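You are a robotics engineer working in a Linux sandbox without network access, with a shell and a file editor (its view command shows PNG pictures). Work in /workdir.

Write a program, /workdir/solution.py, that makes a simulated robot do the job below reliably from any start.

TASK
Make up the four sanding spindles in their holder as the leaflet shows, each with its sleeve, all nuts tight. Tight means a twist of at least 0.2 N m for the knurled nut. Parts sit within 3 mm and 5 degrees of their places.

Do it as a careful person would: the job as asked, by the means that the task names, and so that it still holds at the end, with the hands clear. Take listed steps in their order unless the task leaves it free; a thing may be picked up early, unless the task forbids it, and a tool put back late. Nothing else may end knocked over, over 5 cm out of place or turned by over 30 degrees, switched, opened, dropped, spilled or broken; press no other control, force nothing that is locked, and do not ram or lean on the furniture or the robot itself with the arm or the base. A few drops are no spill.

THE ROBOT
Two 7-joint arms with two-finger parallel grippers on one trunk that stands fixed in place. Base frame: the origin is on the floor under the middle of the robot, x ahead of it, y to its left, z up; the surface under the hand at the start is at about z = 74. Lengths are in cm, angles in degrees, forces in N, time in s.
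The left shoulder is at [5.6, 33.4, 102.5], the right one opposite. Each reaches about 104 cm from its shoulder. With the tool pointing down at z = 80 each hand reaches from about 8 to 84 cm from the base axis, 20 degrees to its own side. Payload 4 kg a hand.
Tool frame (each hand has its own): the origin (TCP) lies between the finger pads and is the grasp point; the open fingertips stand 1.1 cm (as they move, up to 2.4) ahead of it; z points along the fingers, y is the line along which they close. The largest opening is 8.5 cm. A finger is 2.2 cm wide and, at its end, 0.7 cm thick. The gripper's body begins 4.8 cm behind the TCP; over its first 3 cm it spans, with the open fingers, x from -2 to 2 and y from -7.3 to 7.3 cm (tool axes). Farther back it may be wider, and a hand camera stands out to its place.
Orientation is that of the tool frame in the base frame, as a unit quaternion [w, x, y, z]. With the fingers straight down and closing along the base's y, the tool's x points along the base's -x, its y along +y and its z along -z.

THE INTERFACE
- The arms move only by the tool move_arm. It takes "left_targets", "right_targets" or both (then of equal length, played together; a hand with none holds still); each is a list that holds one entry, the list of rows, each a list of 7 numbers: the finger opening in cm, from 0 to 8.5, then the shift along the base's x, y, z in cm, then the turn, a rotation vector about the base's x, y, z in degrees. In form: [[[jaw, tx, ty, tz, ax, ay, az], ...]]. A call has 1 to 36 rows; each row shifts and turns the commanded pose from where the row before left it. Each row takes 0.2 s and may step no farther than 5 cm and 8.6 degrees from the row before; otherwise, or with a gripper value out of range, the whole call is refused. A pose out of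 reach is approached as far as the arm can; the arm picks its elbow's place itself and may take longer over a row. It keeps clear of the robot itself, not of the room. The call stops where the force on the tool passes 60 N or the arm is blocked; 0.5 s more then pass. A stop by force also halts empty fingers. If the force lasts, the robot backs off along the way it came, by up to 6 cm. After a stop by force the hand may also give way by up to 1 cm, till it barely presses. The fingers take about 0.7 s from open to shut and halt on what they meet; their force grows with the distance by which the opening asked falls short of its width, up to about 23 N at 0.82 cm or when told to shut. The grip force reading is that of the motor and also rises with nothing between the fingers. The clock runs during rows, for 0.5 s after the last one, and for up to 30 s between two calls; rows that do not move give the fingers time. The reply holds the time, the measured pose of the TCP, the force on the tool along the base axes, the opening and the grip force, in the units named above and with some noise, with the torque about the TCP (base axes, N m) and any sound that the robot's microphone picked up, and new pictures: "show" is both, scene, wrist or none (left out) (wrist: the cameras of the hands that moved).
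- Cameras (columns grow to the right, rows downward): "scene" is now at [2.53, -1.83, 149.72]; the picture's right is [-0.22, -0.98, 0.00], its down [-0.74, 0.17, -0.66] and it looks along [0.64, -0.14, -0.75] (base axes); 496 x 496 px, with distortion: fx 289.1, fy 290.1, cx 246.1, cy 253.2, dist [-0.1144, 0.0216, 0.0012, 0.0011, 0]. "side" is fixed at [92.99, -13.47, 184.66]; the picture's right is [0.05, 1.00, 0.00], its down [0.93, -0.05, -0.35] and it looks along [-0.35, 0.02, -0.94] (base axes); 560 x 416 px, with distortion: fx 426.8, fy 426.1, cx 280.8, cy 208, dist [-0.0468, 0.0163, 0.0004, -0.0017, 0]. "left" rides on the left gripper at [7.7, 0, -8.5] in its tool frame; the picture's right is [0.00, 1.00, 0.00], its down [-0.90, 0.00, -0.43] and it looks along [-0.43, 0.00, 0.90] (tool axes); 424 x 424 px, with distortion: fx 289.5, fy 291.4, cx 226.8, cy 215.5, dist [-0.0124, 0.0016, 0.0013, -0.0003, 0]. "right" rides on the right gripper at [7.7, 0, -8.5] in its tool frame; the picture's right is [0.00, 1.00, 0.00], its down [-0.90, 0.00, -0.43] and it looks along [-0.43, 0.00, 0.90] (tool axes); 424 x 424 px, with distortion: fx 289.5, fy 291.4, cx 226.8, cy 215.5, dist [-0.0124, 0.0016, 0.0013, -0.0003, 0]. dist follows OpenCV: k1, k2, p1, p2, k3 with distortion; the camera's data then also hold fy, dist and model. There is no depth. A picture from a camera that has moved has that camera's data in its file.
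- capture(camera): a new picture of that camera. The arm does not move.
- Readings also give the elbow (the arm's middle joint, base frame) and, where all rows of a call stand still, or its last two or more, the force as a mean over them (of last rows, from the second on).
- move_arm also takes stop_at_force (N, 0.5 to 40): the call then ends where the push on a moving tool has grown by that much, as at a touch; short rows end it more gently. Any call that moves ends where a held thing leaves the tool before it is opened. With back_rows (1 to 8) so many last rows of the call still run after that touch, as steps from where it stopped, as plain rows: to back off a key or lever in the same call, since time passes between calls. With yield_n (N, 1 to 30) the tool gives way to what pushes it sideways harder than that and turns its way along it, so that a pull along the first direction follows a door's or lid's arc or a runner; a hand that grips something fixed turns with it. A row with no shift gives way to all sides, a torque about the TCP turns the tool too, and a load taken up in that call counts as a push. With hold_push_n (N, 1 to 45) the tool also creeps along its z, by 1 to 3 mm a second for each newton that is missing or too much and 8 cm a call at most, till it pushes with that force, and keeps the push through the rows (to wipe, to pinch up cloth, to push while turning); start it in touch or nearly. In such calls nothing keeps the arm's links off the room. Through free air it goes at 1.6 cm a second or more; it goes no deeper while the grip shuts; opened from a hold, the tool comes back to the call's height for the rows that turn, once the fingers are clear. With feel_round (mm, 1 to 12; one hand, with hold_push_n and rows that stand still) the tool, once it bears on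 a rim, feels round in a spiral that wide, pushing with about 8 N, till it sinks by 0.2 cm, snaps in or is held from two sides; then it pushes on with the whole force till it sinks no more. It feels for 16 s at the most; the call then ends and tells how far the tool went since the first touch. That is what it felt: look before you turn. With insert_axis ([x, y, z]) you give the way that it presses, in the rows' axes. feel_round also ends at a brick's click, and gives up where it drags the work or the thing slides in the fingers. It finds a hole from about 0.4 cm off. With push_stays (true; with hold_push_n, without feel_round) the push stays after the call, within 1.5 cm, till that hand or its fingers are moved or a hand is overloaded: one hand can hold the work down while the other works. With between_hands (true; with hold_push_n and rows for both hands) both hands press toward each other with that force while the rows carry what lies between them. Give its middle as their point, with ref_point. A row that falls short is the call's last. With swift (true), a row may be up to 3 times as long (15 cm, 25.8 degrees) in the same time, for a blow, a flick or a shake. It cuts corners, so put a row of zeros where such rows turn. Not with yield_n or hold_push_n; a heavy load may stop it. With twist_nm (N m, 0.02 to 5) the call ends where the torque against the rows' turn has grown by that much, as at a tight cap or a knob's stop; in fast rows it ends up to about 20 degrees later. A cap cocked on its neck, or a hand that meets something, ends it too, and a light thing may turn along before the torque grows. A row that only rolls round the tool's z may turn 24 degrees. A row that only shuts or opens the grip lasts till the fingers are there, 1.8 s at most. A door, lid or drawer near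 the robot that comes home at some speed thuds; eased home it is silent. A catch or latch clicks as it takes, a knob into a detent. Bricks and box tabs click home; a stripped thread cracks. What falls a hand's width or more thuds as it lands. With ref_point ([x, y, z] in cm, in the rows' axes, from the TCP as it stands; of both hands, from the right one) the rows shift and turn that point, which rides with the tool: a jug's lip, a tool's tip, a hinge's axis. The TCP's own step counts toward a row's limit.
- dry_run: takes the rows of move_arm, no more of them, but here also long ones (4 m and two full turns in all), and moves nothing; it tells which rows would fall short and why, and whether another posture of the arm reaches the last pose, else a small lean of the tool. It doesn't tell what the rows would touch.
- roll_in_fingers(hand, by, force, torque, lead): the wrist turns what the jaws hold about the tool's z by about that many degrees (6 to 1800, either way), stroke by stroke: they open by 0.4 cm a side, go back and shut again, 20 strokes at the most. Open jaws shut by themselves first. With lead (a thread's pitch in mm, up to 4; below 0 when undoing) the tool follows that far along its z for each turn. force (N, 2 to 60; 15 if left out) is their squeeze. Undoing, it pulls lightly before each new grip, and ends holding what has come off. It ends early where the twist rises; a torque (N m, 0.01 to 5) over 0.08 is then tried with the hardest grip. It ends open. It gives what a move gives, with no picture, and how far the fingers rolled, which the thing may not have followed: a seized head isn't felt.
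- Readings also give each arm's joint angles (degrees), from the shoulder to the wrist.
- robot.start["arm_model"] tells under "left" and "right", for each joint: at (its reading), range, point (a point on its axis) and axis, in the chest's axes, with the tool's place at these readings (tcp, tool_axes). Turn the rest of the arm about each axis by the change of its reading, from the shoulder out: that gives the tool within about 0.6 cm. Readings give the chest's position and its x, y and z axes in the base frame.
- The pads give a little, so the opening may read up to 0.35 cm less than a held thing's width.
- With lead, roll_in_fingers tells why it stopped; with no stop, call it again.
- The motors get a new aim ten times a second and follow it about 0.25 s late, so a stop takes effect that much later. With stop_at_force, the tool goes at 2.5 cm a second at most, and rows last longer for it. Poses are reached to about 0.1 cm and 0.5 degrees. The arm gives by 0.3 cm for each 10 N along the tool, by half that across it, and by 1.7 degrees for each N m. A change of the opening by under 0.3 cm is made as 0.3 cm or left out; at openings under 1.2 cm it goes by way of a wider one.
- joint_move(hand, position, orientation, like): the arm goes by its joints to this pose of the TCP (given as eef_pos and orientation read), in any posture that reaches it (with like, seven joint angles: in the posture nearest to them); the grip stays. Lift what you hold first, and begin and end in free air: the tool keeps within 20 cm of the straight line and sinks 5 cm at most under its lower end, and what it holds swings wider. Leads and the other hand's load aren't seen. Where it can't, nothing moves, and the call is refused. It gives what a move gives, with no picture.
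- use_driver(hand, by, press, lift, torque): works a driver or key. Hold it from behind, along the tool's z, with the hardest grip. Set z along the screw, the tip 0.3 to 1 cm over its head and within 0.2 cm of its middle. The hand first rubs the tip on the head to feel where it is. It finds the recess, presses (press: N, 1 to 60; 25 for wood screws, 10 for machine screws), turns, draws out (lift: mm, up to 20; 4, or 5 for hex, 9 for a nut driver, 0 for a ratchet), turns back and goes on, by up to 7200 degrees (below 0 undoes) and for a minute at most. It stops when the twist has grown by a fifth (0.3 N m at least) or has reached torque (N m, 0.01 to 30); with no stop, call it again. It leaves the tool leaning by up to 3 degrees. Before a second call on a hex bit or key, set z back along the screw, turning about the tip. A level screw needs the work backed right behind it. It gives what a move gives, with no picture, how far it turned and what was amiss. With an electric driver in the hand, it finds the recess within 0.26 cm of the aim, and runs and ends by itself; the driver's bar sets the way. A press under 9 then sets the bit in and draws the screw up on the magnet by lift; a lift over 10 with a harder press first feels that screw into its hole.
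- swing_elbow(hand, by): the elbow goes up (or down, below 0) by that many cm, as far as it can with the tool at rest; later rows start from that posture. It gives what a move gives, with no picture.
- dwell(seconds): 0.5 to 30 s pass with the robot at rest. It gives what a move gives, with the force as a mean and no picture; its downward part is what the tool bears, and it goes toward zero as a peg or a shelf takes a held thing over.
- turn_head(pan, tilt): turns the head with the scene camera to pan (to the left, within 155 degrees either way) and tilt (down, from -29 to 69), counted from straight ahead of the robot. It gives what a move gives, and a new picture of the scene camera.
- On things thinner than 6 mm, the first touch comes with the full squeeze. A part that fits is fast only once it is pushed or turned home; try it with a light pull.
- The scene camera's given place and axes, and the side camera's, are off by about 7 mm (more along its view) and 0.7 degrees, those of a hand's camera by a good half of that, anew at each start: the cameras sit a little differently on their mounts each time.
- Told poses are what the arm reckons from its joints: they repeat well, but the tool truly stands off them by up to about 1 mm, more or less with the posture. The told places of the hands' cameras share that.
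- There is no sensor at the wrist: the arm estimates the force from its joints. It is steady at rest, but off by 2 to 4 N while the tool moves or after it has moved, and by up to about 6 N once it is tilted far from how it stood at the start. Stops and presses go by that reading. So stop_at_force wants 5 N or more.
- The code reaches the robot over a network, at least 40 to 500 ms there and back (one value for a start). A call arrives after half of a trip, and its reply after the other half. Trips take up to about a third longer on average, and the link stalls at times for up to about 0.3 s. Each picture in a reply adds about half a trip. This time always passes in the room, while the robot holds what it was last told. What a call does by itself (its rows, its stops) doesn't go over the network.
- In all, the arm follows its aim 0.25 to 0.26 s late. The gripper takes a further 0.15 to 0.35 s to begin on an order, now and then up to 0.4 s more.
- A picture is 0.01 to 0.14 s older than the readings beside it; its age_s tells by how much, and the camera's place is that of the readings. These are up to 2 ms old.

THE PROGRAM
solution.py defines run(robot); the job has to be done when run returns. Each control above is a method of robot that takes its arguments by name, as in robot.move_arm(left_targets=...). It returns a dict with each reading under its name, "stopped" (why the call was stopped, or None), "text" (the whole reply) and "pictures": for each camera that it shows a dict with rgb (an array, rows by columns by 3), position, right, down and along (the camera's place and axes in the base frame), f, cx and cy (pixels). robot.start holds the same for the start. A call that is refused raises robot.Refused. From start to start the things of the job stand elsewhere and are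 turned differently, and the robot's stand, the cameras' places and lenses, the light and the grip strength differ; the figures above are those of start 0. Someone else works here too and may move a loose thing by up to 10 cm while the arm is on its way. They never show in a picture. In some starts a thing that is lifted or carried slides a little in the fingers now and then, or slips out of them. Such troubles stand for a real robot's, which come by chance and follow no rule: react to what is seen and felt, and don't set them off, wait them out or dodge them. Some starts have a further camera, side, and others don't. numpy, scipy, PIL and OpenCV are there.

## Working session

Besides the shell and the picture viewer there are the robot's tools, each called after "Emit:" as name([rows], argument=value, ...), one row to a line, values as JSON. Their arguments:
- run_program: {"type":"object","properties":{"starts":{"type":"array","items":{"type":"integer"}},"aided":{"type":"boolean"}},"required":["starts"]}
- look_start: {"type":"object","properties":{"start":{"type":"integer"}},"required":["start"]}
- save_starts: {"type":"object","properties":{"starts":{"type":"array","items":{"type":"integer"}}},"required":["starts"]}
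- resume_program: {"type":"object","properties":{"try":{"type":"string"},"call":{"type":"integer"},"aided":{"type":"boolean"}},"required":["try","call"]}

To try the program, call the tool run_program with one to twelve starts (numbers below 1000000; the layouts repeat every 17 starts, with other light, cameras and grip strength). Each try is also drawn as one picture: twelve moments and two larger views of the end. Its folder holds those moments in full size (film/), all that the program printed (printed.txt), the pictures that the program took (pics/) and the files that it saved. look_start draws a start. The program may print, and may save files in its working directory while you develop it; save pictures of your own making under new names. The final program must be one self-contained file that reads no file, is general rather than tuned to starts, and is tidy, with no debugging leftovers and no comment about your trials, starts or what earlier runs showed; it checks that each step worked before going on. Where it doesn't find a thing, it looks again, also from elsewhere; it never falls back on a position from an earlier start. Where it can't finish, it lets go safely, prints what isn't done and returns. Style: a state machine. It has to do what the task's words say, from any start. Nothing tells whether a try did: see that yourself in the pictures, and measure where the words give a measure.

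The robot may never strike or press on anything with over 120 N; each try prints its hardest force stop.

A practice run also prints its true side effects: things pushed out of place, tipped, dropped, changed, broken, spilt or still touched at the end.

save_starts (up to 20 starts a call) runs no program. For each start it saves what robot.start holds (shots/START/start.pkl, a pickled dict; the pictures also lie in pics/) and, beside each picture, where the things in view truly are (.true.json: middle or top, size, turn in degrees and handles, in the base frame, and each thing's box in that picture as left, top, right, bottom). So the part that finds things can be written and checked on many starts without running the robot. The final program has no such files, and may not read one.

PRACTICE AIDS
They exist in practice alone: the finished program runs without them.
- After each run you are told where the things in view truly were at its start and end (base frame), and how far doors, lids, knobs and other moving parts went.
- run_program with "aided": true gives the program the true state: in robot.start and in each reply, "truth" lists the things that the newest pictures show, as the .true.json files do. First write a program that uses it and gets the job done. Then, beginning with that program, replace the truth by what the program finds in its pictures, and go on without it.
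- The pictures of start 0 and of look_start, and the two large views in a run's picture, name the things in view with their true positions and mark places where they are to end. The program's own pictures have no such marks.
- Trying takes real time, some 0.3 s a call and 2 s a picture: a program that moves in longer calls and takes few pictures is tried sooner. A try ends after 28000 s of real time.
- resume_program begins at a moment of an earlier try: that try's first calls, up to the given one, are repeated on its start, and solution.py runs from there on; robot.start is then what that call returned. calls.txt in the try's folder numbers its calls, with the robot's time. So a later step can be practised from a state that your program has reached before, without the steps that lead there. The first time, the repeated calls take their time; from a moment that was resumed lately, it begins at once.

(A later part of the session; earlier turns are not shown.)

```bash
cd /workdir; ls runs | tail -5; grep -E 'open|gf|tighten|loosen' runs/013_start*/log.txt | cut -c1-600; cat dev/exp2.py
```

```text
012_start17
012_start25
012_start30
013_start17
013_start21
runs/013_start17/log.txt:[81] t139 measure_held [ 52.84 -11.72  74.  ] d[ 0.04 -0.01  0.  ] tilt 0.0 g0.02 s1.00 v0.42 o1.63 gf10.9
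runs/013_start17/log.txt:[85] t145 measure_held [62.73 -1.95 85.18] d[-0.01 -0.    0.  ] tilt 0.2 g0.01 s1.00 v0.42 o1.63 gf10.6
runs/013_start17/log.txt:[103] t173 measure_held [44.85  3.33 74.  ] d[ 0. -0. -0.] tilt 0.0 g-0.01 s0.98 v0.62 o2.68 gf40.4
runs/013_start17/log.txt:[107] t179 measure_held [62.79 -1.87 85.07] d[-0.01  0.    0.03] tilt 0.4 g-0.03 s0.88 v0.65 o2.68 gf39.9
runs/013_start17/log.txt:[116] t368 tighten right [62.79 -1.92 91.01] F[-1.0, 1.1, -0.8]
runs/013_start17/log.txt:[140] open -2.0:0.06 -3.9:0.23 -6.2:0.01 -8.2:-0.01 -6.4:-0.01 -4.2:-0.01 -2.3:0.13 -0.4:0.04 1.9:-0.04 3.7:0.03 5.6:-0.12 7.5:-0.04 5.8:0.01 3.9:0.03 1.9:-0.10 -0.2:-0.06
runs/013_start17/log.txt:[142] gf 39.6 [-0.06, -0.04, 0.09] [62.0]
runs/013_start17/log.txt:[160] tighten -1.0:0.07 -2.1:-0.01[60.0] -2.6:0.27 -3.5:0.24[58.0] -4.8:0.18 -5.7:0.10[58.0] -9.0:0.31 -12.1:0.12[58.0] -14.8:0.09 -17.7:0.27[58.0] -20.6:0.46 -23.1:0.41[58.0]
runs/013_start17/log.txt:[187] loosen -22.9:0.08 -22.5:-0.04[58.0] -21.5:-0.05 -20.4:-0.13[58.0] -19.7:-0.24 -18.8:-0.32[58.0] -17.8:-0.38 -16.7:-0.36[59.0] -15.3:-0.06 -14.1:-0.06[61.0] -11.5:-0.08 -8.3:-0.03[67.0] -5.3:-0.03 -2.3:-0.04[73.0] 0.9:-0.07 4.1:0.02[79.0] 6.7:-0.05 9.8:-0.03[85.0]
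runs/013_start21/log.txt:[74] t136 measure_held [48.23  0.66 73.98] d[-0.02  0.02  0.  ] tilt 0.0 g0.02 s1.00 v0.44 o1.67 gf8.2
runs/013_start21/log.txt:[78] t142 measure_held [ 62.95 -11.88  85.29] d[-0.01  0.   -0.  ] tilt 0.1 g0.02 s1.00 v0.42 o1.67 gf7.8
runs/013_start21/log.txt:[101] t177 measure_held [ 46.26 -14.69  73.98] d[-0.    0.03 -0.  ] tilt 0.0 g-0.01 s0.98 v0.61 o2.68 gf22.7
runs/013_start21/log.txt:[105] t184 measure_held [ 62.95 -12.06  85.  ] d[-0.01  0.    0.03] tilt 0.2 g-0.03 s0.98 v0.62 o2.68 gf23.2
runs/013_start21/log.txt:[118] t403 tighten right [ 62.76 -11.93  91.  ] F[-0.6, 2.3, 1.8]
runs/013_start21/log.txt:[139] open -1.7:0.03 -3.6:0.03 -5.5:0.08 -7.9:0.08 -6.1:0.05 -3.7:-0.02 -1.9:0.16 -0.1:0.02 2.2:-0.08 3.9:0.02 6.3:0.02 8.0:0.05 6.1:0.10 4.1:0.05 2.2:0.12 0.3:0.09
runs/013_start21/log.txt:[141] gf 23.1 [-0.36, 0.01, 0.13] [148.0]
runs/013_start21/log.txt:[159] tighten -0.6:0.22 -1.7:0.20[148.0] -2.5:0.25 -3.6:0.25[148.0] -4.7:0.22 -5.6:0.15[148.0] -8.7:0.09 -11.5:0.21[148.0] -14.6:0.17 -17.5:0.37[148.0] -20.2:0.47 -23.2:0.39[148.0]
runs/013_start21/log.txt:[186] loosen -22.8:0.13 -21.8:0.06[148.0] -20.8:0.03 -20.0:0.01[148.0] -19.0:0.00 -17.9:-0.04[148.0] -17.2:-0.18 -16.3:-0.15[148.0] -15.3:-0.22 -13.7:-0.04[149.0] -10.6:-0.01 -7.8:0.01[155.0] -5.0:-0.07 -1.7:-0.05[161.0] 1.1:0.12 4.4:0.03[168.0] 7.2:0.18 10.1:0.09[173.0]

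# ---- experiment: how tight is the nut?
_init = Job.__init__
def _i(self, robot):
    _init(self, robot); self.steps = [self.steps[3], self.steps[10]]
Job.__init__ = _i
_fin = Job.finish
def _finish(self):
    hand, yaw, axis = self.stations[0]; self.use(hand); rb = self.link.robot
    nut = Solid(NUT, axis + DRUM_TOP * UP); pose = grip_pose(nut, yaw, 0, self.table)
    hand.jaw = 4.3; self.travel(pose); hand.must_go(pose, step=0.5); hand.settle(pose)
    def ny():
        r = rb.capture(camera=hand.name)
        return [t['yaw'] for t in r.get('truth', []) if 'nut' in t['name'] and t['centre'][2] > 80]
    def sweep(label, steps, pics):
        o = []
            hand.send([np.r_[0, 0, 0, 0, 0, a / 2]] * 2 + [np.zeros(6)] * 3)
            o.append(f"{hand.pose.yaw - yaw:.1f}:{hand.read('moment')[2]:.2f}" + (f'{ny()}' if pics and k % 2 else ''))
        print(label, ' '.join(o))
    sweep('open', [-2] * 4 + [2] * 8 + [-2] * 4, False)
    hand.set_jaw(0.0); print('gf', hand.read('grip_force'), hand.read('moment'), ny())
    sweep('tighten', [-1] * 6 + [-3] * 6, True)
    sweep('loosen', [1] * 10 + [3] * 8, True)
    hand.set_jaw(4.3)
    return _fin(self)
Job.finish = _finish
```

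```bash
cd /workdir; wc -l src/*; cat src/p6_job.py
```

```text
  182 src/p0_model.py
  172 src/p1_view.py
  293 src/p2_find.py
  183 src/p3_hand.py
   91 src/p4_scene.py
   98 src/p5_plan.py
  505 src/p6_job.py
 1524 total
# ---------------------------------------------------------------- the job

TABLE = 74.0
SOFT_SQUEEZE = 0.32     # a harder grip cracks a sleeve and closes a drum's bore
NUT_TORQUE, THREAD_LEAD = 0.3, 1.25
SETBACKS_PER_STEP = 8


class State(Enum):
    SURVEY = auto()
    CALIBRATE = auto()
    NEXT_STEP = auto()
    CHOOSE = auto()
    SEARCH = auto()
    APPROACH = auto()
    GRASP = auto()
    SET_DOWN = auto()
    ALIGN = auto()
    FIT = auto()
    TIGHTEN = auto()
    CHECK = auto()
    RESEAT = auto()
    RECOVER = auto()
    FINISH = auto()
    END = auto()


@dataclass(eq=False)
class Step:
    """One part to be put on one spindle."""
    kind: Kind
    spindle: int
    setbacks: int = 0
    offered: bool = False       # a part has been over the spindle, and may be on it
    tight: bool = False
    done: bool = False
    failed: list = field(default_factory=list)      # the grips that did not get hold of a part

    def __str__(self):
        return f"{self.kind} on the {SIZES[self.spindle]} spindle"

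    @property
    def seat(self):
        """The height of the seated part's foot over the table."""
        if self.kind is NUT:
            return DRUM_TOP + (WASHERS[0].height if self.spindle else 0.0)
        return DRUM_TOP if self.kind.family == "washer" else FLANGE_TOP


class Job:
    """The state machine: each state is the method of its name, which gives the next state."""

    def __init__(self, robot):
        self.link = Link(robot)
        self.left, self.right = Hand(self.link, "left"), Hand(self.link, "right")
        self.steps = [Step(kind, SIZES.index(kind.size)) for kind in DRUMS + SLEEVES + WASHERS]
        self.steps += [Step(NUT, spindle) for spindle in range(4)]
        self.views = []         # the pictures of the survey
        self.scene = None
        self.stations = []      # for each spindle: the hand that fits its parts, its yaw, and where it sees the axis
        self.step = self.grip = None
        self.hand = self.left   # the hand at work; the other one is parked
        self.held = None        # the part in its fingers, in the tool frame
        self.viewpoints = []    # from where the step's part is still to be looked for

    def run(self):
        state = State.SURVEY
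        while state is not State.END:
            try:
                state = getattr(self, state.name.lower())()
            except (Trouble, self.link.robot.Refused) as trouble:
                print(f"{self.step or 'getting ready'}: {trouble}")
                state = self.after_trouble(state)

    def after_trouble(self, state):
        if state is State.FINISH:
            return State.END
        if self.step is None:
            return State.FINISH
        self.step.setbacks += 1
        if state in (State.APPROACH, State.GRASP):
            self.step.failed.append(self.grip)
        return State.RECOVER if self.step.setbacks <= SETBACKS_PER_STEP + 2 else State.FINISH

    # ---- moving about and looking

    @property
    def table(self):
        return self.scene.table if self.scene else TABLE

    def use(self, hand):
        if hand is not self.hand:
            self.park()
            self.hand = hand

    def park(self):
        self.travel(Pose(np.array(PARKING[self.hand.name]), 180 * self.hand.side))
        self.hand.unwind_shoulder()

    def rise(self):
        pose = self.hand.pose
        if pose.at[2] < self.table + TRAVEL - 0.5:
            self.hand.must_go(self.hand.within_reach(pose.at_height(self.table + TRAVEL)), step=1.5)

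    def travel(self, goal):
        """Crosses the bench at a safe height, to the goal or to a place above it."""
        hand = self.hand
        self.rise()
        start, end = hand.pose, hand.within_reach(goal.at_height(max(goal.at[2], self.table + TRAVEL)))
        for waypoint in plan_route(self.scene, hand, start, end) if self.scene else [end]:
            stride = 1 if hand is self.left else 2
            legs = 1 + int(max(abs(waypoint.yaw - start.yaw) / 60, apart(waypoint.at, start.at) / 20) / stride)
            for leg in range(1, legs + 1):
                hand.must_go(start.towards(waypoint, leg / legs))
                hand.lift_elbow()
            start = waypoint

    def overview(self, x, y):
        """The hand and pose that look straight down on a place from high up."""
        hand = self.left if y > 0 else self.right
        return hand, Pose(np.array([x, y, self.table + OVERVIEW]), 180 * hand.side, 28)

    def look_from(self, hand, pose):
        self.use(hand)
        self.travel(pose)
        return hand.look()

    def further_viewpoints(self):
        places = [(48, y) for y in (-12, -36, -60)] + [(72, y) for y in (-60, -36, -12, 6, 24)]
        places += [(58, 22), (48, 22), (48, 2), (58, 2), (58, -12), (58, -36), (58, -60)]
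        return [self.overview(x, y) for x, y in places]

    def viewpoints_around(self, place):
        """Close views of a place from several sides."""
        hand = min((self.left, self.right), key=lambda hand: apart(hand.shoulder, place))
        at = np.array([*place[:2], self.table + TRAVEL + 5])
        poses = [hand.within_reach(Pose(at, hand.yaw_at(at, winding), 10)) for winding in (180, 250, 110)]
        return [(hand, pose) for pose in poses if hand.reaches(pose) and self.scene.clearance(pose, hand_points(OPEN)) > 1]

    # ---- getting ready

    def survey(self):
        """Looks over the bench with both hand cameras, and finds the holder and the leaflet."""
        for y in (-12, -36, -60, 22, 2):
            self.views.append(self.look_from(*self.overview(58, y)))
        others = iter(self.further_viewpoints())
        while (holder := find_holder(self.views, TABLE)) is None:
            viewpoint = next(others, None)
            if viewpoint is None:
                raise Trouble("the holder is not to be seen")
            self.views.append(self.look_from(*viewpoint))
        self.rebuild_scene(holder)
        return State.CALIBRATE

    def rebuild_scene(self, holder):
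        self.scene = Scene(holder, find_leaflet(self.views, holder.origin[2]))
        for view in self.views:
            self.scene.observe(view)

    def calibrate(self):
        """Sights the flanges from all sides and feels the table's height, to correct holder and cameras."""
        holder = self.scene.holder
        for hand, along in ((self.left, 4), (self.right, 12)):
            at = holder.to_base([along, 0, TRAVEL + 1])
            for winding in (220, 290, 130, 45):
                pose = hand.within_reach(Pose(at, hand.yaw_at(at, winding)))
                if hand.reaches(pose) and abs(pose.lean) < 25 and self.scene.clearance(pose, hand_points(OPEN)) > 1:
                    self.views.append(self.look_from(hand, pose))
        holder = Frame(np.array([*holder.origin[:2], self.feel_table()]), holder.yaw)
        for _ in range(2):
            sightings = [(view, seen) for view in self.views if (seen := sight_flanges(view, holder, view.fingers))]
            if len(sightings) < 3:
                raise Trouble("the holder's flanges are not to be seen")
            holder = calibrate(sightings, holder, 0.04)
            for view in self.views:
                view.place()
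        self.rebuild_scene(holder)
        self.stations = [self.sight_spindle(spindle) for spindle in range(4)]
        return State.NEXT_STEP

    def feel_table(self):
        hand = self.hand

        def over(spot):
            return Pose(spot + (fingertip(3.0) + 3) * UP, hand.yaw_at(spot, 180))

        spot = self.scene.free_spot(self.scene.holder.to_base([12, -12, 0]), lambda spot: can_work(hand, over(spot), TABLE))
        if spot is None:
            raise Trouble("no free place on the table")
        pose = over(spot)
        hand.jaw = 3.0
        self.travel(pose)
        hand.must_go(pose, stop_at_force=2 * TOUCH)
        if not hand.touch_down(6, 0.15):
            raise Trouble("the table is not to be felt")
        height = hand.position[2] - fingertip(hand.opening)
        self.rise()
        hand.jaw = OPEN
        return height

    def sight_spindle(self, spindle):
        """Measures a spindle's place in the posture in which parts are put on it."""
        flange = flanges(self.scene.holder)[spindle]
        at = flange.foot + (TRAVEL - 2 - FLANGE_TOP) * UP
        poses = {hand: Pose(at, hand.yaw_along(self.scene.holder.yaw, at)) for hand in (self.right, self.left)}
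        hand = next((hand for hand in poses if can_work(hand, poses[hand], self.table)),
                    min(poses, key=lambda hand: apart(hand.shoulder, at)))
        self.use(hand)
        self.travel(poses[hand])
        hand.must_go(poses[hand])
        view = hand.look()
        hidden = view.fingers | view.cover([Solid(Kind("spindle", "", 0.65, 6.4), flange.foot).points()], 2)
        seen = fit_solid(view, flange, hidden, (0.15, 0.15, 0, 0, 0, 0.05))
        axis = seen.foot if seen.support > 0.7 and apart(seen.foot, flange.foot) < 0.25 else flange.foot
        return hand, poses[hand].yaw, axis - FLANGE_TOP * UP

    # ---- fetching a part

    def next_step(self):
        """Takes up the first step that is neither done nor given up, and needs none that was given up."""
        given_up = {step.spindle for step in self.steps if not step.done and step.setbacks > SETBACKS_PER_STEP}
        self.step = next((step for step in self.steps if not step.done and step.spindle not in given_up), None)
        self.viewpoints = self.further_viewpoints()
        return State.CHOOSE if self.step else State.FINISH

    def choose(self):
        """Chooses part, hand and grip: if it can, so that the part goes straight to its spindle."""
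        parts = [part for part in self.scene.loose if part.kind == self.step.kind]
        grips = [plan_grip(self.scene, part, self.taker(part), True, self.step.failed) for part in parts]
        if not any(grip and grip.cost < DETOUR for grip in grips):
            grips += [plan_grip(self.scene, part, hand, False, self.step.failed)
                      for part in parts for hand in (self.left, self.right)]
        if not any(grips):
            return State.SEARCH
        self.grip = min(filter(None, grips), key=lambda grip: grip.cost - 10 * grip.part.support)
        return State.APPROACH

    def taker(self, part):
        """The hand that puts an upright part on its spindle, or that turns a fallen one."""
        return self.stations[self.step.spindle][0] if part.upright else self.right

    def search(self):
        if not self.viewpoints:
            print(f"{self.step}: found no such part within reach")
            self.step.setbacks = SETBACKS_PER_STEP + 1
            return State.NEXT_STEP
        self.hand.jaw = OPEN
        self.scene.observe(self.look_from(*self.viewpoints.pop(0)), sought=self.step.kind)
        return State.CHOOSE

    def approach(self):
        """Comes down over the part in two stages, and measures it anew at each."""
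        hand = self.grip.hand
        self.use(hand)
        self.rise()
        hand.jaw = self.grip.opening
        self.travel(self.grip.pose)
        self.confirm_part()
        part, pose = self.grip.part, self.grip.pose
        hand.must_go(pose.at_height(part.middle[2] + part.half_height + fingertip(hand.jaw) + 2.7), step=1.5)
        self.confirm_part()
        return State.GRASP

    def confirm_part(self):
        old, pose = self.grip.part, self.grip.pose
        shown = self.scene.observe(self.hand.look(), sought=old.kind)
        part = next((part for part in shown if part.kind == old.kind and apart(part.middle, old.middle) < 1.5
                     and (part.axis @ old.axis if old.kind is NUT else abs(part.axis @ old.axis)) > 0.9), None)
        if part is None:
            self.scene.forget(old)
            self.viewpoints = self.viewpoints_around(old.middle) + self.further_viewpoints()
            raise Trouble("the part is not as it was seen")
        self.grip = replace(self.grip, part=part, pose=grip_pose(part, pose.yaw, pose.lean, self.table))
        if self.scene.clearance(self.grip.pose, hand_points(self.grip.opening), part) < 0.15:
            raise Trouble("something is in the fingers' way")

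    def grasp(self):
        """Shuts the fingers on the part, and measures how it sits in them."""
        hand, part, pose = self.hand, self.grip.part, self.grip.pose
        width = 2 * part.kind.radius
        hand.must_go(pose.at_height(hand.aim[2]))
        if part.kind.family == "washer" and part.foot[2] < self.table + 1:
            hand.must_go(pose.at_height(pose.at[2] + 0.2), step=0.5, stop_at_force=1.5 * TOUCH)
            if not hand.touch_down(1.2, 0.08):
                raise Trouble("the table is not to be felt")
            pose = pose.at_height(hand.position[2] + (fingertip(width) - fingertip(hand.opening)) * pose.axes[:, 2] @ -UP)
            hand.must_go(pose)
        else:
            hand.must_go(pose, step=0.5, stop_at_force=1.5 * TOUCH)
            hand.settle(pose)
        hand.set_jaw(width - SOFT_SQUEEZE if part.kind.family in ("drum", "sleeve") else 0.0)
        if not self.grips(part.kind):
            raise Trouble(f"the fingers shut to {hand.opening:.2f} cm, not on the part")
        self.hold(part)
        self.scene.forget(part)
        self.hold(self.measure_held(hand.look(), self.carried, (0.2, 0.1, 0, 0, 0, 0.08)))
        self.viewpoints = self.further_viewpoints()
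        direct = part.upright and hand is self.taker(part) and pose.lean == 0
        return State.ALIGN if direct else State.SET_DOWN

    def grips(self, kind):
        return abs(self.hand.opening - 2 * kind.radius) < 0.3 and self.hand.read("grip_force") > 1.5

    def hold(self, part):
        axes = self.hand.axes
        self.held = part.moved(-axes.T @ self.hand.position, axes.T)

    @property
    def carried(self):
        """The held part in the base frame."""
        return self.held.moved(self.hand.position, self.hand.axes)

    def measure_held(self, view, guess, slack):
        hidden = view.fingers | view.cover(self.scene.alike(guess.kind))
        part = fit_solid(view, guess, hidden, slack, (6, 3, 2), self.hand.pose.yaw)
        if part.support < 0.6:
            raise Trouble("the part does not sit in the fingers as it should")
        return part

    def follow_slide(self, view):
        """Measures how far the held part has slid down in the fingers, and takes that into account."""
        known = self.carried
        slide = best_shift(view, [known], view.fingers, np.arange(0.1, -2, -0.05)[:, None] * UP)
        part = self.measure_held(view, replace(known, foot=known.foot + slide), (0.04, 0.04, 0.2, 0, 1.5, 0.02))
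        slid = known.foot[2] - part.foot[2]
        if part.tilt > 3:
            self.hold(part)
            raise Trouble("the part has turned in the fingers")
        if slid > 0.25:
            self.hold(replace(known, foot=known.foot - slid * UP))
        return slid

    def set_down(self):
        """Sets the part on a free spot where it can be taken directly; a fallen one gets its quarter turn."""
        hand, kind = self.hand, self.held.kind
        points = hand_points(2 * kind.radius + 1.6)
        steep = carrying_pose(self.held, np.zeros(3), 0).lean > 45

        def over(spot):
            return carrying_pose(self.held, spot, hand.yaw_at(spot, winding))

        def placed(spot):
            return resting(kind, spot, over(spot).axes @ self.held.axis)

        def suits(spot):
            pose, part = over(spot), placed(spot)
            return (can_work(hand, pose, self.table) and abs(pose.wrist[1] + 15) < 45
                    and apart(spot, PARKING["left"]) > 25 and apart(spot, self.taker(part).shoulder) < 64
                    and self.scene.clearance(pose, points) > 1.5
                    and (grip := plan_grip(self.scene, part, self.taker(part), True)) and grip.cost < 1)

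        for winding in (100, 80) if steep else (180, 100, 260):
            if (spot := self.scene.free_spot(self.stations[self.step.spindle][2], suits)) is not None:
                break
        else:
            raise Trouble("no free place on the table")
        self.travel(over(spot))
        self.scene.observe(hand.look(), self.carried)
        if not suits(spot):
            raise Trouble("the spot is not free any more")
        hand.must_go(over(spot + 3 * UP), step=1.5)
        hand.must_go(over(spot + 1 * UP), step=0.5, stop_at_force=1.5 * TOUCH)
        hand.touch_down(1.5, 0.12)
        self.scene.loose.append(replace(placed(np.array([*self.carried.middle[:2], self.table])), support=1.0))
        self.let_go(kind)
        self.step.offered = False
        return State.CHOOSE

    def let_go(self, kind):
        self.hand.set_jaw(2 * kind.radius + 1.4)
        self.held = None
        self.rise()

    # ---- putting it on

    def align(self):
        """Brings the part over its spindle, as it sits in the fingers now."""
        hand, (_, yaw, axis) = self.hand, self.stations[self.step.spindle]
        above = axis + (SPINDLE_TIP + 1.6) * UP
        self.travel(carrying_pose(self.held, above, yaw))
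        self.step.offered = True
        hand.must_go(carrying_pose(self.held, above, yaw), step=1.0)
        if self.follow_slide(hand.look()) > (1.5 if self.step.kind.height > 2 else 0.25):
            raise Trouble("the part has slid too far in the fingers")
        pose = carrying_pose(self.held, above - 1.0 * UP, yaw)
        hand.must_go(pose, step=0.3)
        hand.settle(pose)
        return State.FIT

    def foot_height(self):
        return self.carried.bottom[2] - self.table

    def fit(self):
        """Lowers the part on to its seat; a nut only on to the start of the thread."""
        hand, family = self.hand, self.step.kind.family
        over_seat, tolerance, step = {"washer": (0.2, 0.3, 0.15), "nut": (THREAD_RUN, 0.16, 0.06)}.get(family, (0, 1.5, 0.2))
        rest = self.step.seat + over_seat
        for _ in range(3):
            hand.touch_down(self.foot_height() - rest + 0.4, step)
            if not self.grips(self.step.kind):
                raise Trouble("the part has left the fingers")
            if self.foot_height() < rest + tolerance:
                break
            hand.send([np.zeros(6)] * 2, hold_push_n=7, feel_round=3)
            hand.resync()
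        else:
            raise Trouble("the part does not go on")
        if family == "nut":
            return State.TIGHTEN
        self.let_go(self.step.kind)
        return State.CHECK

    def tighten(self):
        """Runs the nut down its thread until the twist has risen to the torque."""
        hand, self.held = self.hand, None
        for _ in range(5):
            reply = self.link.call("roll_in_fingers", hand=hand.name, by=720, torque=NUT_TORQUE, lead=THREAD_LEAD)
            if reply["stopped"]:
                break
        self.step.tight = "torque asked for" in (reply["stopped"] or "")
        hand.resync()
        self.let_go(self.step.kind)
        hand.lift_elbow()
        return State.CHECK

    def check(self):
        """Looks whether the part sits on its seat; if none shows, also from two other sides."""
        step = self.step
        hand, yaw, axis = self.stations[step.spindle]
        seat = Solid(step.kind, axis + step.seat * UP)
        hand.jaw = OPEN
        for other_yaw in (yaw, hand.yaw_at(axis, 185), hand.yaw_at(axis, 130)):
            view = self.look_from(hand, Pose(axis + TRAVEL * UP, other_yaw))
            hidden = view.fingers | view.cover(self.scene.alike(step.kind))
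            if part := find_on_spindle(view, seat, SPINDLE_TIP + 0.3 - step.seat, hidden):
                break
        else:
            step.offered = step.tight = False
            return State.CHOOSE
        if part.foot[2] - seat.foot[2] > 0.35 or part.tilt > 5 or step.kind is NUT and not step.tight:
            self.grip = Grip(hand, part, grip_pose(part, yaw, 0, self.table), 2 * step.kind.radius + 1.6)
            return State.RESEAT
        self.scene.mounted.append(seat)
        self.scene.observe(view)
        step.done = True
        return State.NEXT_STEP

    def reseat(self):
        """Takes hold of a part that hangs on its spindle, to lift or unscrew it and put it on anew."""
        hand, step = self.hand, self.step
        print(f"{step}: not home yet")
        step.setbacks += 1
        if step.setbacks > SETBACKS_PER_STEP:
            return State.NEXT_STEP
        hand.jaw = self.grip.opening
        self.travel(self.grip.pose)
        if step.kind is not NUT:
            return State.GRASP
        hand.must_go(self.grip.pose, step=0.5, stop_at_force=1.5 * TOUCH)
        if step.setbacks % 2:
            return State.TIGHTEN
        step.tight = False
        for _ in range(2):
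            if self.link.call("roll_in_fingers", hand=hand.name, by=-1440, lead=-THREAD_LEAD)["stopped"]:
                break
        hand.resync()
        hand.set_jaw(0.0)
        if not self.grips(NUT):
            raise Trouble("the nut is not in the fingers")
        pose = hand.pose
        self.hold(Solid(NUT, pose.at + self.grip.part.foot - self.grip.pose.at))
        return State.SET_DOWN

    # ---- after a setback, and at the end

    def recover(self):
        hand = self.hand
        hand.resync()
        lost = self.held and not self.grips(self.held.kind)
        if lost:
            self.held = None
            self.step.offered |= apart(hand.position, self.stations[self.step.spindle][2]) < 6
            self.viewpoints = self.viewpoints_around(hand.position) + self.further_viewpoints()
        if self.held:
            self.rise()
            return State.SET_DOWN
        hand.set_jaw(max(hand.jaw, self.grip.opening if self.grip else OPEN))
        self.rise()
        if self.step.setbacks > SETBACKS_PER_STEP:
            return State.NEXT_STEP
        return State.CHECK if self.step.offered else State.SEARCH if lost else State.CHOOSE

    def finish(self):
        undone = [str(step) for step in self.steps if not step.done]
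        print("Not done: " + "; ".join(undone) if undone else "All four spindles are made up and their nuts are tight.")
        self.hand.resync()
        if self.held:
            self.hand.touch_down(self.foot_height() + 0.5, 0.3)
            self.let_go(self.held.kind)
        self.park()
        return State.END


def run(robot):
    Job(robot).run()
```

```bash
cd /workdir; cat src/p0_model.py src/p3_hand.py
```

```text
"""Make up the four sanding spindles: drums, sleeves, washers, then the nuts.

Lengths are in cm and angles in degrees, in the robot's base frame unless said otherwise.
"""
import math
from dataclasses import dataclass, field, replace
from enum import Enum, auto

import cv2
import numpy as np
from scipy.ndimage import gaussian_filter1d, map_coordinates, maximum_filter
from scipy.optimize import least_squares
from scipy.spatial.transform import Rotation

UP = np.array([0.0, 0.0, 1.0])


def turn(axis, degrees):
    return Rotation.from_euler(axis, degrees, degrees=True).as_matrix()


def heading(degrees):
    return np.array([math.cos(math.radians(degrees)), math.sin(math.radians(degrees)), 0.0])


def bearing(vector):
    return math.degrees(math.atan2(vector[1], vector[0]))


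def apart(a, b):
    """Level distance between points."""
    return np.linalg.norm(np.asarray(a)[..., :2] - np.asarray(b)[..., :2], axis=-1)


def corners(xs, ys, zs):
    return np.array([[x, y, z] for x in xs for y in ys for z in zs], float)


# ---------------------------------------------------------------- the things of the job

@dataclass(frozen=True)
class Kind:
    family: str
    size: str
    radius: float
    height: float

    def __str__(self):
        return f"{self.size} {self.family}".strip()

    @property
    def profile(self):
        """(radius, height) of the circles whose hull is the outer shape; of a nut, that of its blue knurl."""
        r, h = self.radius, self.height
        if self.family == "drum":
            return (r - 0.15, 0.0), (r, 0.15), (r, h - 0.15), (r - 0.15, h)
        return (r, COLLAR if self.family == "nut" else 0.0), (r, h)


SIZES = ("thin", "small", "medium", "large")
DRUMS = [Kind("drum", s, r, 5.0) for s, r in zip(SIZES[1:], (1.25, 1.9, 2.5))]
SLEEVES = [Kind("sleeve", s, r, 5.0) for s, r in zip(SIZES, (0.81, 1.45, 2.1, 2.7))]
WASHERS = [Kind("washer", s, r, 0.3) for s, r in zip(SIZES[1:], (1.2, 1.85, 2.45))]
NUT = Kind("nut", "", 1.35, 1.5)
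COLLAR = 0.5            # height of the brass collar under a nut's knurl
FAMILIES = {"drum": DRUMS, "sleeve": SLEEVES, "washer": WASHERS, "nut": [NUT]}

# The holder, along its length from the thin spindle; heights are above the table.
SPINDLE_AT = np.array([0.0, 7.0, 15.0, 23.78])
FLANGE_RADII = np.array([1.0, 1.65, 2.3, 2.9])
HOLDER_ENDS, HOLDER_HALF_WIDTH = (-3.7, 28.3), 4.25
FLANGE_TOP, DRUM_TOP, SPINDLE_TIP = 3.2, 8.2, 9.6
THREAD_RUN = 0.82       # from where a nut meets the thread to its seat
STAND_BOARD, STAND_SEAT = 1.0, 2.2
LEAFLET_HALF_WIDTH, LEAFLET_HEIGHT, LEAFLET_DEPTH, LEAFLET_LEAN = 21.0, 26.5, 20.0, 26.0


@dataclass(eq=False)
class Solid:
    """A round thing of some kind: the middle of its foot, and its axis from foot to top."""
    kind: Kind
    foot: np.ndarray
    axis: np.ndarray = field(default_factory=UP.copy)
    grown: float = 0.0          # by how much its radius appears larger than the kind's
    support: float = 0.0        # share of its visible outline that a picture confirmed
    visible: float = 0.0        # share of its outline that was visible

    @property
    def middle(self):
        return self.foot + self.axis * self.kind.height / 2

    @property
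    def tilt(self):
        return math.degrees(math.acos(np.clip(self.axis[2], -1, 1)))

    @property
    def lying(self):
        return 45 < self.tilt < 135

    @property
    def upright(self):
        return self.tilt <= 45

    @property
    def half_height(self):
        """How high its middle is over what it rests on."""
        return self.kind.radius if self.lying else self.kind.height / 2

    @property
    def bottom(self):
        return self.middle - self.half_height * UP

    def moved(self, origin, axes):
        return replace(self, foot=origin + axes @ self.foot, axis=axes @ self.axis)

    def gap(self, points):
        """How far the points are from the room that it takes up, down to the table."""
        arm = points - self.middle
        radius, half = self.kind.radius, self.kind.height / 2
        if not self.lying:
            return np.maximum(np.hypot(arm[:, 0], arm[:, 1]) - radius, arm[:, 2] - half)
        return np.max([np.abs(arm @ self.axis) - half, np.abs(arm @ np.cross(UP, self.axis)) - radius,
                       arm[:, 2] - radius], axis=0)

    def points(self, margin=0.0, count=48):
        u = np.cross(self.axis, [0.6, 0.64, 0.48])
        u /= np.linalg.norm(u)
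        angle = np.arange(count)[:, None] * 2 * np.pi / count
        ring = np.cos(angle) * u + np.sin(angle) * np.cross(self.axis, u)
        return np.concatenate([self.foot + h * self.axis + (r + self.grown + margin) * ring
                               for r, h in self.kind.profile])


def resting(kind, spot, axis):
    """A part at rest on a spot: upright, lying or upside down, as the axis suggests. Only a nut has a top."""
    if abs(axis[2]) < 0.7:
        axis = heading(bearing(axis))
        return Solid(kind, spot + kind.radius * UP - axis * kind.height / 2, axis)
    return Solid(kind, spot + kind.height * UP, -UP) if kind is NUT and axis[2] < 0 else Solid(kind, spot)


# ---------------------------------------------------------------- the hand

OPEN = 8.5
CAMERA_AT = np.array([7.7, 0.0, -8.5])
CAMERA_AXES = turn("xyz", [-25.5, 0, 90])
UPPER_ARM, FOREARM, WRIST_BEHIND = 42.05, 31.45, 30.95
PAD_HALF_WIDTH, PAD_THICKNESS, PAD_LENGTH = 1.1, 0.75, 3.75


def fingertip(opening):
    """How far the fingertips stand ahead of the TCP: the fingers swing on 5.72 cm links."""
    return math.sqrt(5.72 ** 2 - (opening / 2 - 0.57) ** 2) - 3.28


def attitude(yaw, lean):
    """Tool axes: pointing down, leaning towards the camera's side, then turned about the vertical."""
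    return turn("z", yaw) @ np.diag([-1.0, 1.0, -1.0]) @ turn("y", lean)


def finger_blocks(opening):
    """Convex blocks that enclose pads and linkages, in the tool frame."""
    inner, tip = opening / 2, fingertip(opening)
    blocks = []
    for side in (-1, 1):
        pad = corners((-1.1, 1.1), (inner, inner + PAD_THICKNESS), (tip - PAD_LENGTH, tip))
        back = corners((-0.8, 0.8), (inner + 0.3, inner + 1.4), (tip - 4.5, tip - 0.6))
        links = np.r_[corners((-1.3, 1.3), (inner + 0.1, inner + 1.6), (tip - 3.9,)),
                      corners((-1.5, 1.5), (inner + 0.1, inner + 3.2), (tip - 4.8,)),
                      corners((-2.0, 2.0), (min(inner, 1.5), 7.3), (-6.5,))]
        blocks += [block * [1, side, 1] for block in (pad, back, links)]
    return blocks


def hand_points(opening):
    """Points all over the fingers, the body, the camera and the wrist, in the tool frame."""
    blocks = finger_blocks(opening) + [corners((2, 10.8), (-3.2, 3.2), (-12.5, -6.6)),
                                       corners((-4.5, 4.5), (-4.5, 4.5), (-20, -7.8)),
                                       corners((-6, 6), (-6, 6), (-37, -20))]
    shares = np.linspace(0, 1, 5)[:, None, None, None]
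    points = np.concatenate([(b[:, None] * shares + b[None] * (1 - shares)).reshape(-1, 3) for b in blocks])
    return np.unique(points.round(1), axis=0)
# ---------------------------------------------------------------- the arms

TOUCH = 6.0     # N


class Trouble(Exception):
    """A step did not go as it should."""


@dataclass(frozen=True)
class Pose:
    """A pose of the TCP. The yaw is not wrapped, so it also tells how far the wrist is wound."""
    at: np.ndarray
    yaw: float
    lean: float = 0.0

    @property
    def axes(self):
        return attitude(self.yaw, self.lean)

    @property
    def wrist(self):
        return self.at - WRIST_BEHIND * self.axes[:, 2]

    def at_height(self, z):
        return replace(self, at=np.array([*self.at[:2], z]))

    def towards(self, other, share):
        return Pose(*(a + (b - a) * share for a, b in ((self.at, other.at), (self.yaw, other.yaw), (self.lean, other.lean))))


class Link:
    """The robot with its latest readings."""

    def __init__(self, robot):
        self.robot, self.reply = robot, robot.start

    def call(self, control, **arguments):
        self.reply = getattr(self.robot, control)(**arguments)
        return self.reply


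class Hand:
    """One arm. Rows are steps from the commanded pose, so that pose is kept track of here."""

    def __init__(self, link, name):
        self.link, self.name = link, name
        self.side = 1 if name == "left" else -1
        self.shoulder = np.array(link.reply["chest position"]) + [5.6, 33.4 * self.side, 0]
        self.mount = np.zeros(6)
        self.jaw = OPEN
        self.resync()

    def read(self, what):
        return self.link.reply[f"{self.name}_{what}"]

    @property
    def position(self):
        return np.array(self.read("eef_pos"), float)

    @property
    def axes(self):
        w, x, y, z = self.read("orientation")
        return Rotation.from_quat([x, y, z, w]).as_matrix()

    @property
    def opening(self):
        return min(max(self.read("opening"), 0.0), OPEN + 0.1)

    @property
    def pose(self):
        axes = self.axes
        yaw = math.degrees(math.atan2(-axes[0, 1], axes[1, 1]))
        by_joint = self.yaw_at(self.position, 165 - self.read("joint angles")[6])
        return Pose(self.position, yaw + 360 * round((by_joint - yaw) / 360), math.degrees(math.asin(axes[2, 0])))

    def yaw_at(self, point, winding):
        """The yaw at which the wrist is wound so far; at 180 the camera is on the side away from the shoulder."""
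        return bearing(point - self.shoulder) + self.side * winding

    def winding(self, pose):
        return self.side * (pose.yaw - self.yaw_at(pose.at, 0))

    def reaches(self, pose):
        """Whether the arm takes this pose elbow up, clear of its joints' ends and of a straight shoulder or wrist."""
        line = pose.wrist - self.shoulder
        span = np.linalg.norm(line)
        if not (26.5 < span < 71.3 and 20 < self.winding(pose) < 320):
            return False
        rise = math.asin(line[2] / span) + math.acos((UPPER_ARM ** 2 + span ** 2 - FOREARM ** 2) / (2 * UPPER_ARM * span))
        forearm = line - UPPER_ARM * (math.cos(rise) * heading(bearing(line)) + math.sin(rise) * UP)
        bend = math.acos(np.clip(forearm @ pose.axes[:, 2] / FOREARM, -1, 1))
        return math.degrees(rise) < 86 and 20 < math.degrees(bend) < 112

    def within_reach(self, pose):
        """The pose, with the least change of lean that brings it into reach."""
        leaning = (replace(pose, lean=pose.lean + change) for change in sorted(range(-40, 41, 4), key=abs))
        return next((other for other in leaning if self.reaches(other)), pose)

    def yaw_along(self, yaw, point):
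        """That one of the yaws along a line at which the wrist is wound most comfortably."""
        return yaw + 180 * round((self.yaw_at(point, 150) - yaw) / 180)

    def resync(self):
        self.aim, self.aim_axes = self.position, self.axes

    def send(self, rows, **options):
        """Plays rows of shift and turn; True if they ran to their end."""
        for first in range(0, len(rows), 36):
            batch = rows[first:first + 36]
            targets = {f"{self.name}_targets": [[[float(self.jaw), *map(float, row)] for row in batch]]}
            reply = self.link.call("move_arm", **targets, **options)
            if reply["stopped"] or "out of reach" in reply["text"]:
                self.resync()
                return False
            for row in batch:
                self.aim = self.aim + row[:3]
                self.aim_axes = Rotation.from_rotvec(row[3:], degrees=True).as_matrix() @ self.aim_axes
        return True

    def go(self, *poses, step=3.0, **options):
        """Goes in straight lines through the poses; True if it got there."""
        rows, here, axes = [], replace(self.pose, at=self.aim), self.aim_axes
        for goal in poses:
            swing = math.hypot(goal.yaw - here.yaw, goal.lean - here.lean)
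            count = max(1, math.ceil(np.linalg.norm(goal.at - here.at) / step), math.ceil(swing / 7))
            for k in range(1, count + 1):
                next_axes = here.towards(goal, k / count).axes
                rows.append(np.r_[(goal.at - here.at) / count, Rotation.from_matrix(next_axes @ axes.T).as_rotvec(degrees=True)])
                axes = next_axes
            here = goal
        return self.send(rows, **options)

    def must_go(self, *poses, **options):
        if not self.go(*poses, **options):
            raise Trouble(f"the {self.name} hand stopped: {self.link.reply['stopped'] or 'out of reach'}")

    def shift(self, by, step=3.0, **options):
        count = max(1, math.ceil(np.linalg.norm(by) / step))
        return self.send([np.r_[np.asarray(by, float) / count, 0, 0, 0]] * count, **options)

    def settle(self, pose, tolerance=0.04):
        """Takes out what the joints' friction leaves between the measured pose and this one."""
        for _ in range(4):
            off = pose.at - self.position
            twist = Rotation.from_matrix(pose.axes @ self.axes.T).as_rotvec(degrees=True)
            if np.linalg.norm(off * [1, 1, 0.4]) < tolerance and np.linalg.norm(twist[:2]) < 0.4:
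                return
            if np.linalg.norm(off) > 1 or np.linalg.norm(twist) > 4 or not self.send([0.7 * np.r_[off, twist]]):
                raise Trouble(f"the {self.name} hand is not where it should be")

    def touch_down(self, depth, step):
        """Goes down by this much at most; True if it met something. A stop that doesn't repeat was noise."""
        bottom, last = self.aim[2] - depth, np.inf
        while not self.shift((bottom - self.aim[2]) * UP, step, stop_at_force=TOUCH):
            if self.aim[2] > last - 0.1 or self.aim[2] <= bottom:
                return True
            last, step = self.aim[2], min(step, 0.1)
        return False

    def set_jaw(self, opening):
        self.jaw = min(opening, OPEN)
        self.shift(np.zeros(3))

    def lift_elbow(self):
        """Keeps the elbow above the line from shoulder to wrist; most strictly where it would stand out."""
        line, elbow = self.pose.wrist - self.shoulder, np.array(self.read("elbow")) - self.shoulder
        outwards = self.side * elbow @ np.cross(UP, line) / np.linalg.norm(line[:2])
        if abs(outwards) > 7 or outwards > 3 and self.side * elbow[1] > -3:
            self.link.call("swing_elbow", hand=self.name, by=25)
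            self.resync()

    def unwind_shoulder(self):
        """Leaves the mirrored posture of the shoulder, in which the arm can't reach inwards."""
        first, second, third, *rest = self.read("joint angles")
        if abs(first) > 80 and abs(third) > 80:
            self.link.call("joint_move", hand=self.name, position=self.read("eef_pos"), orientation=self.read("orientation"),
                           like=[first - math.copysign(180, first), -second, third - math.copysign(180, third), *rest])
            self.resync()

    def look(self):
        picture = self.link.robot.capture(camera=self.name)["pictures"][self.name]
        return View(picture, self.position, self.opening, self.mount)
```

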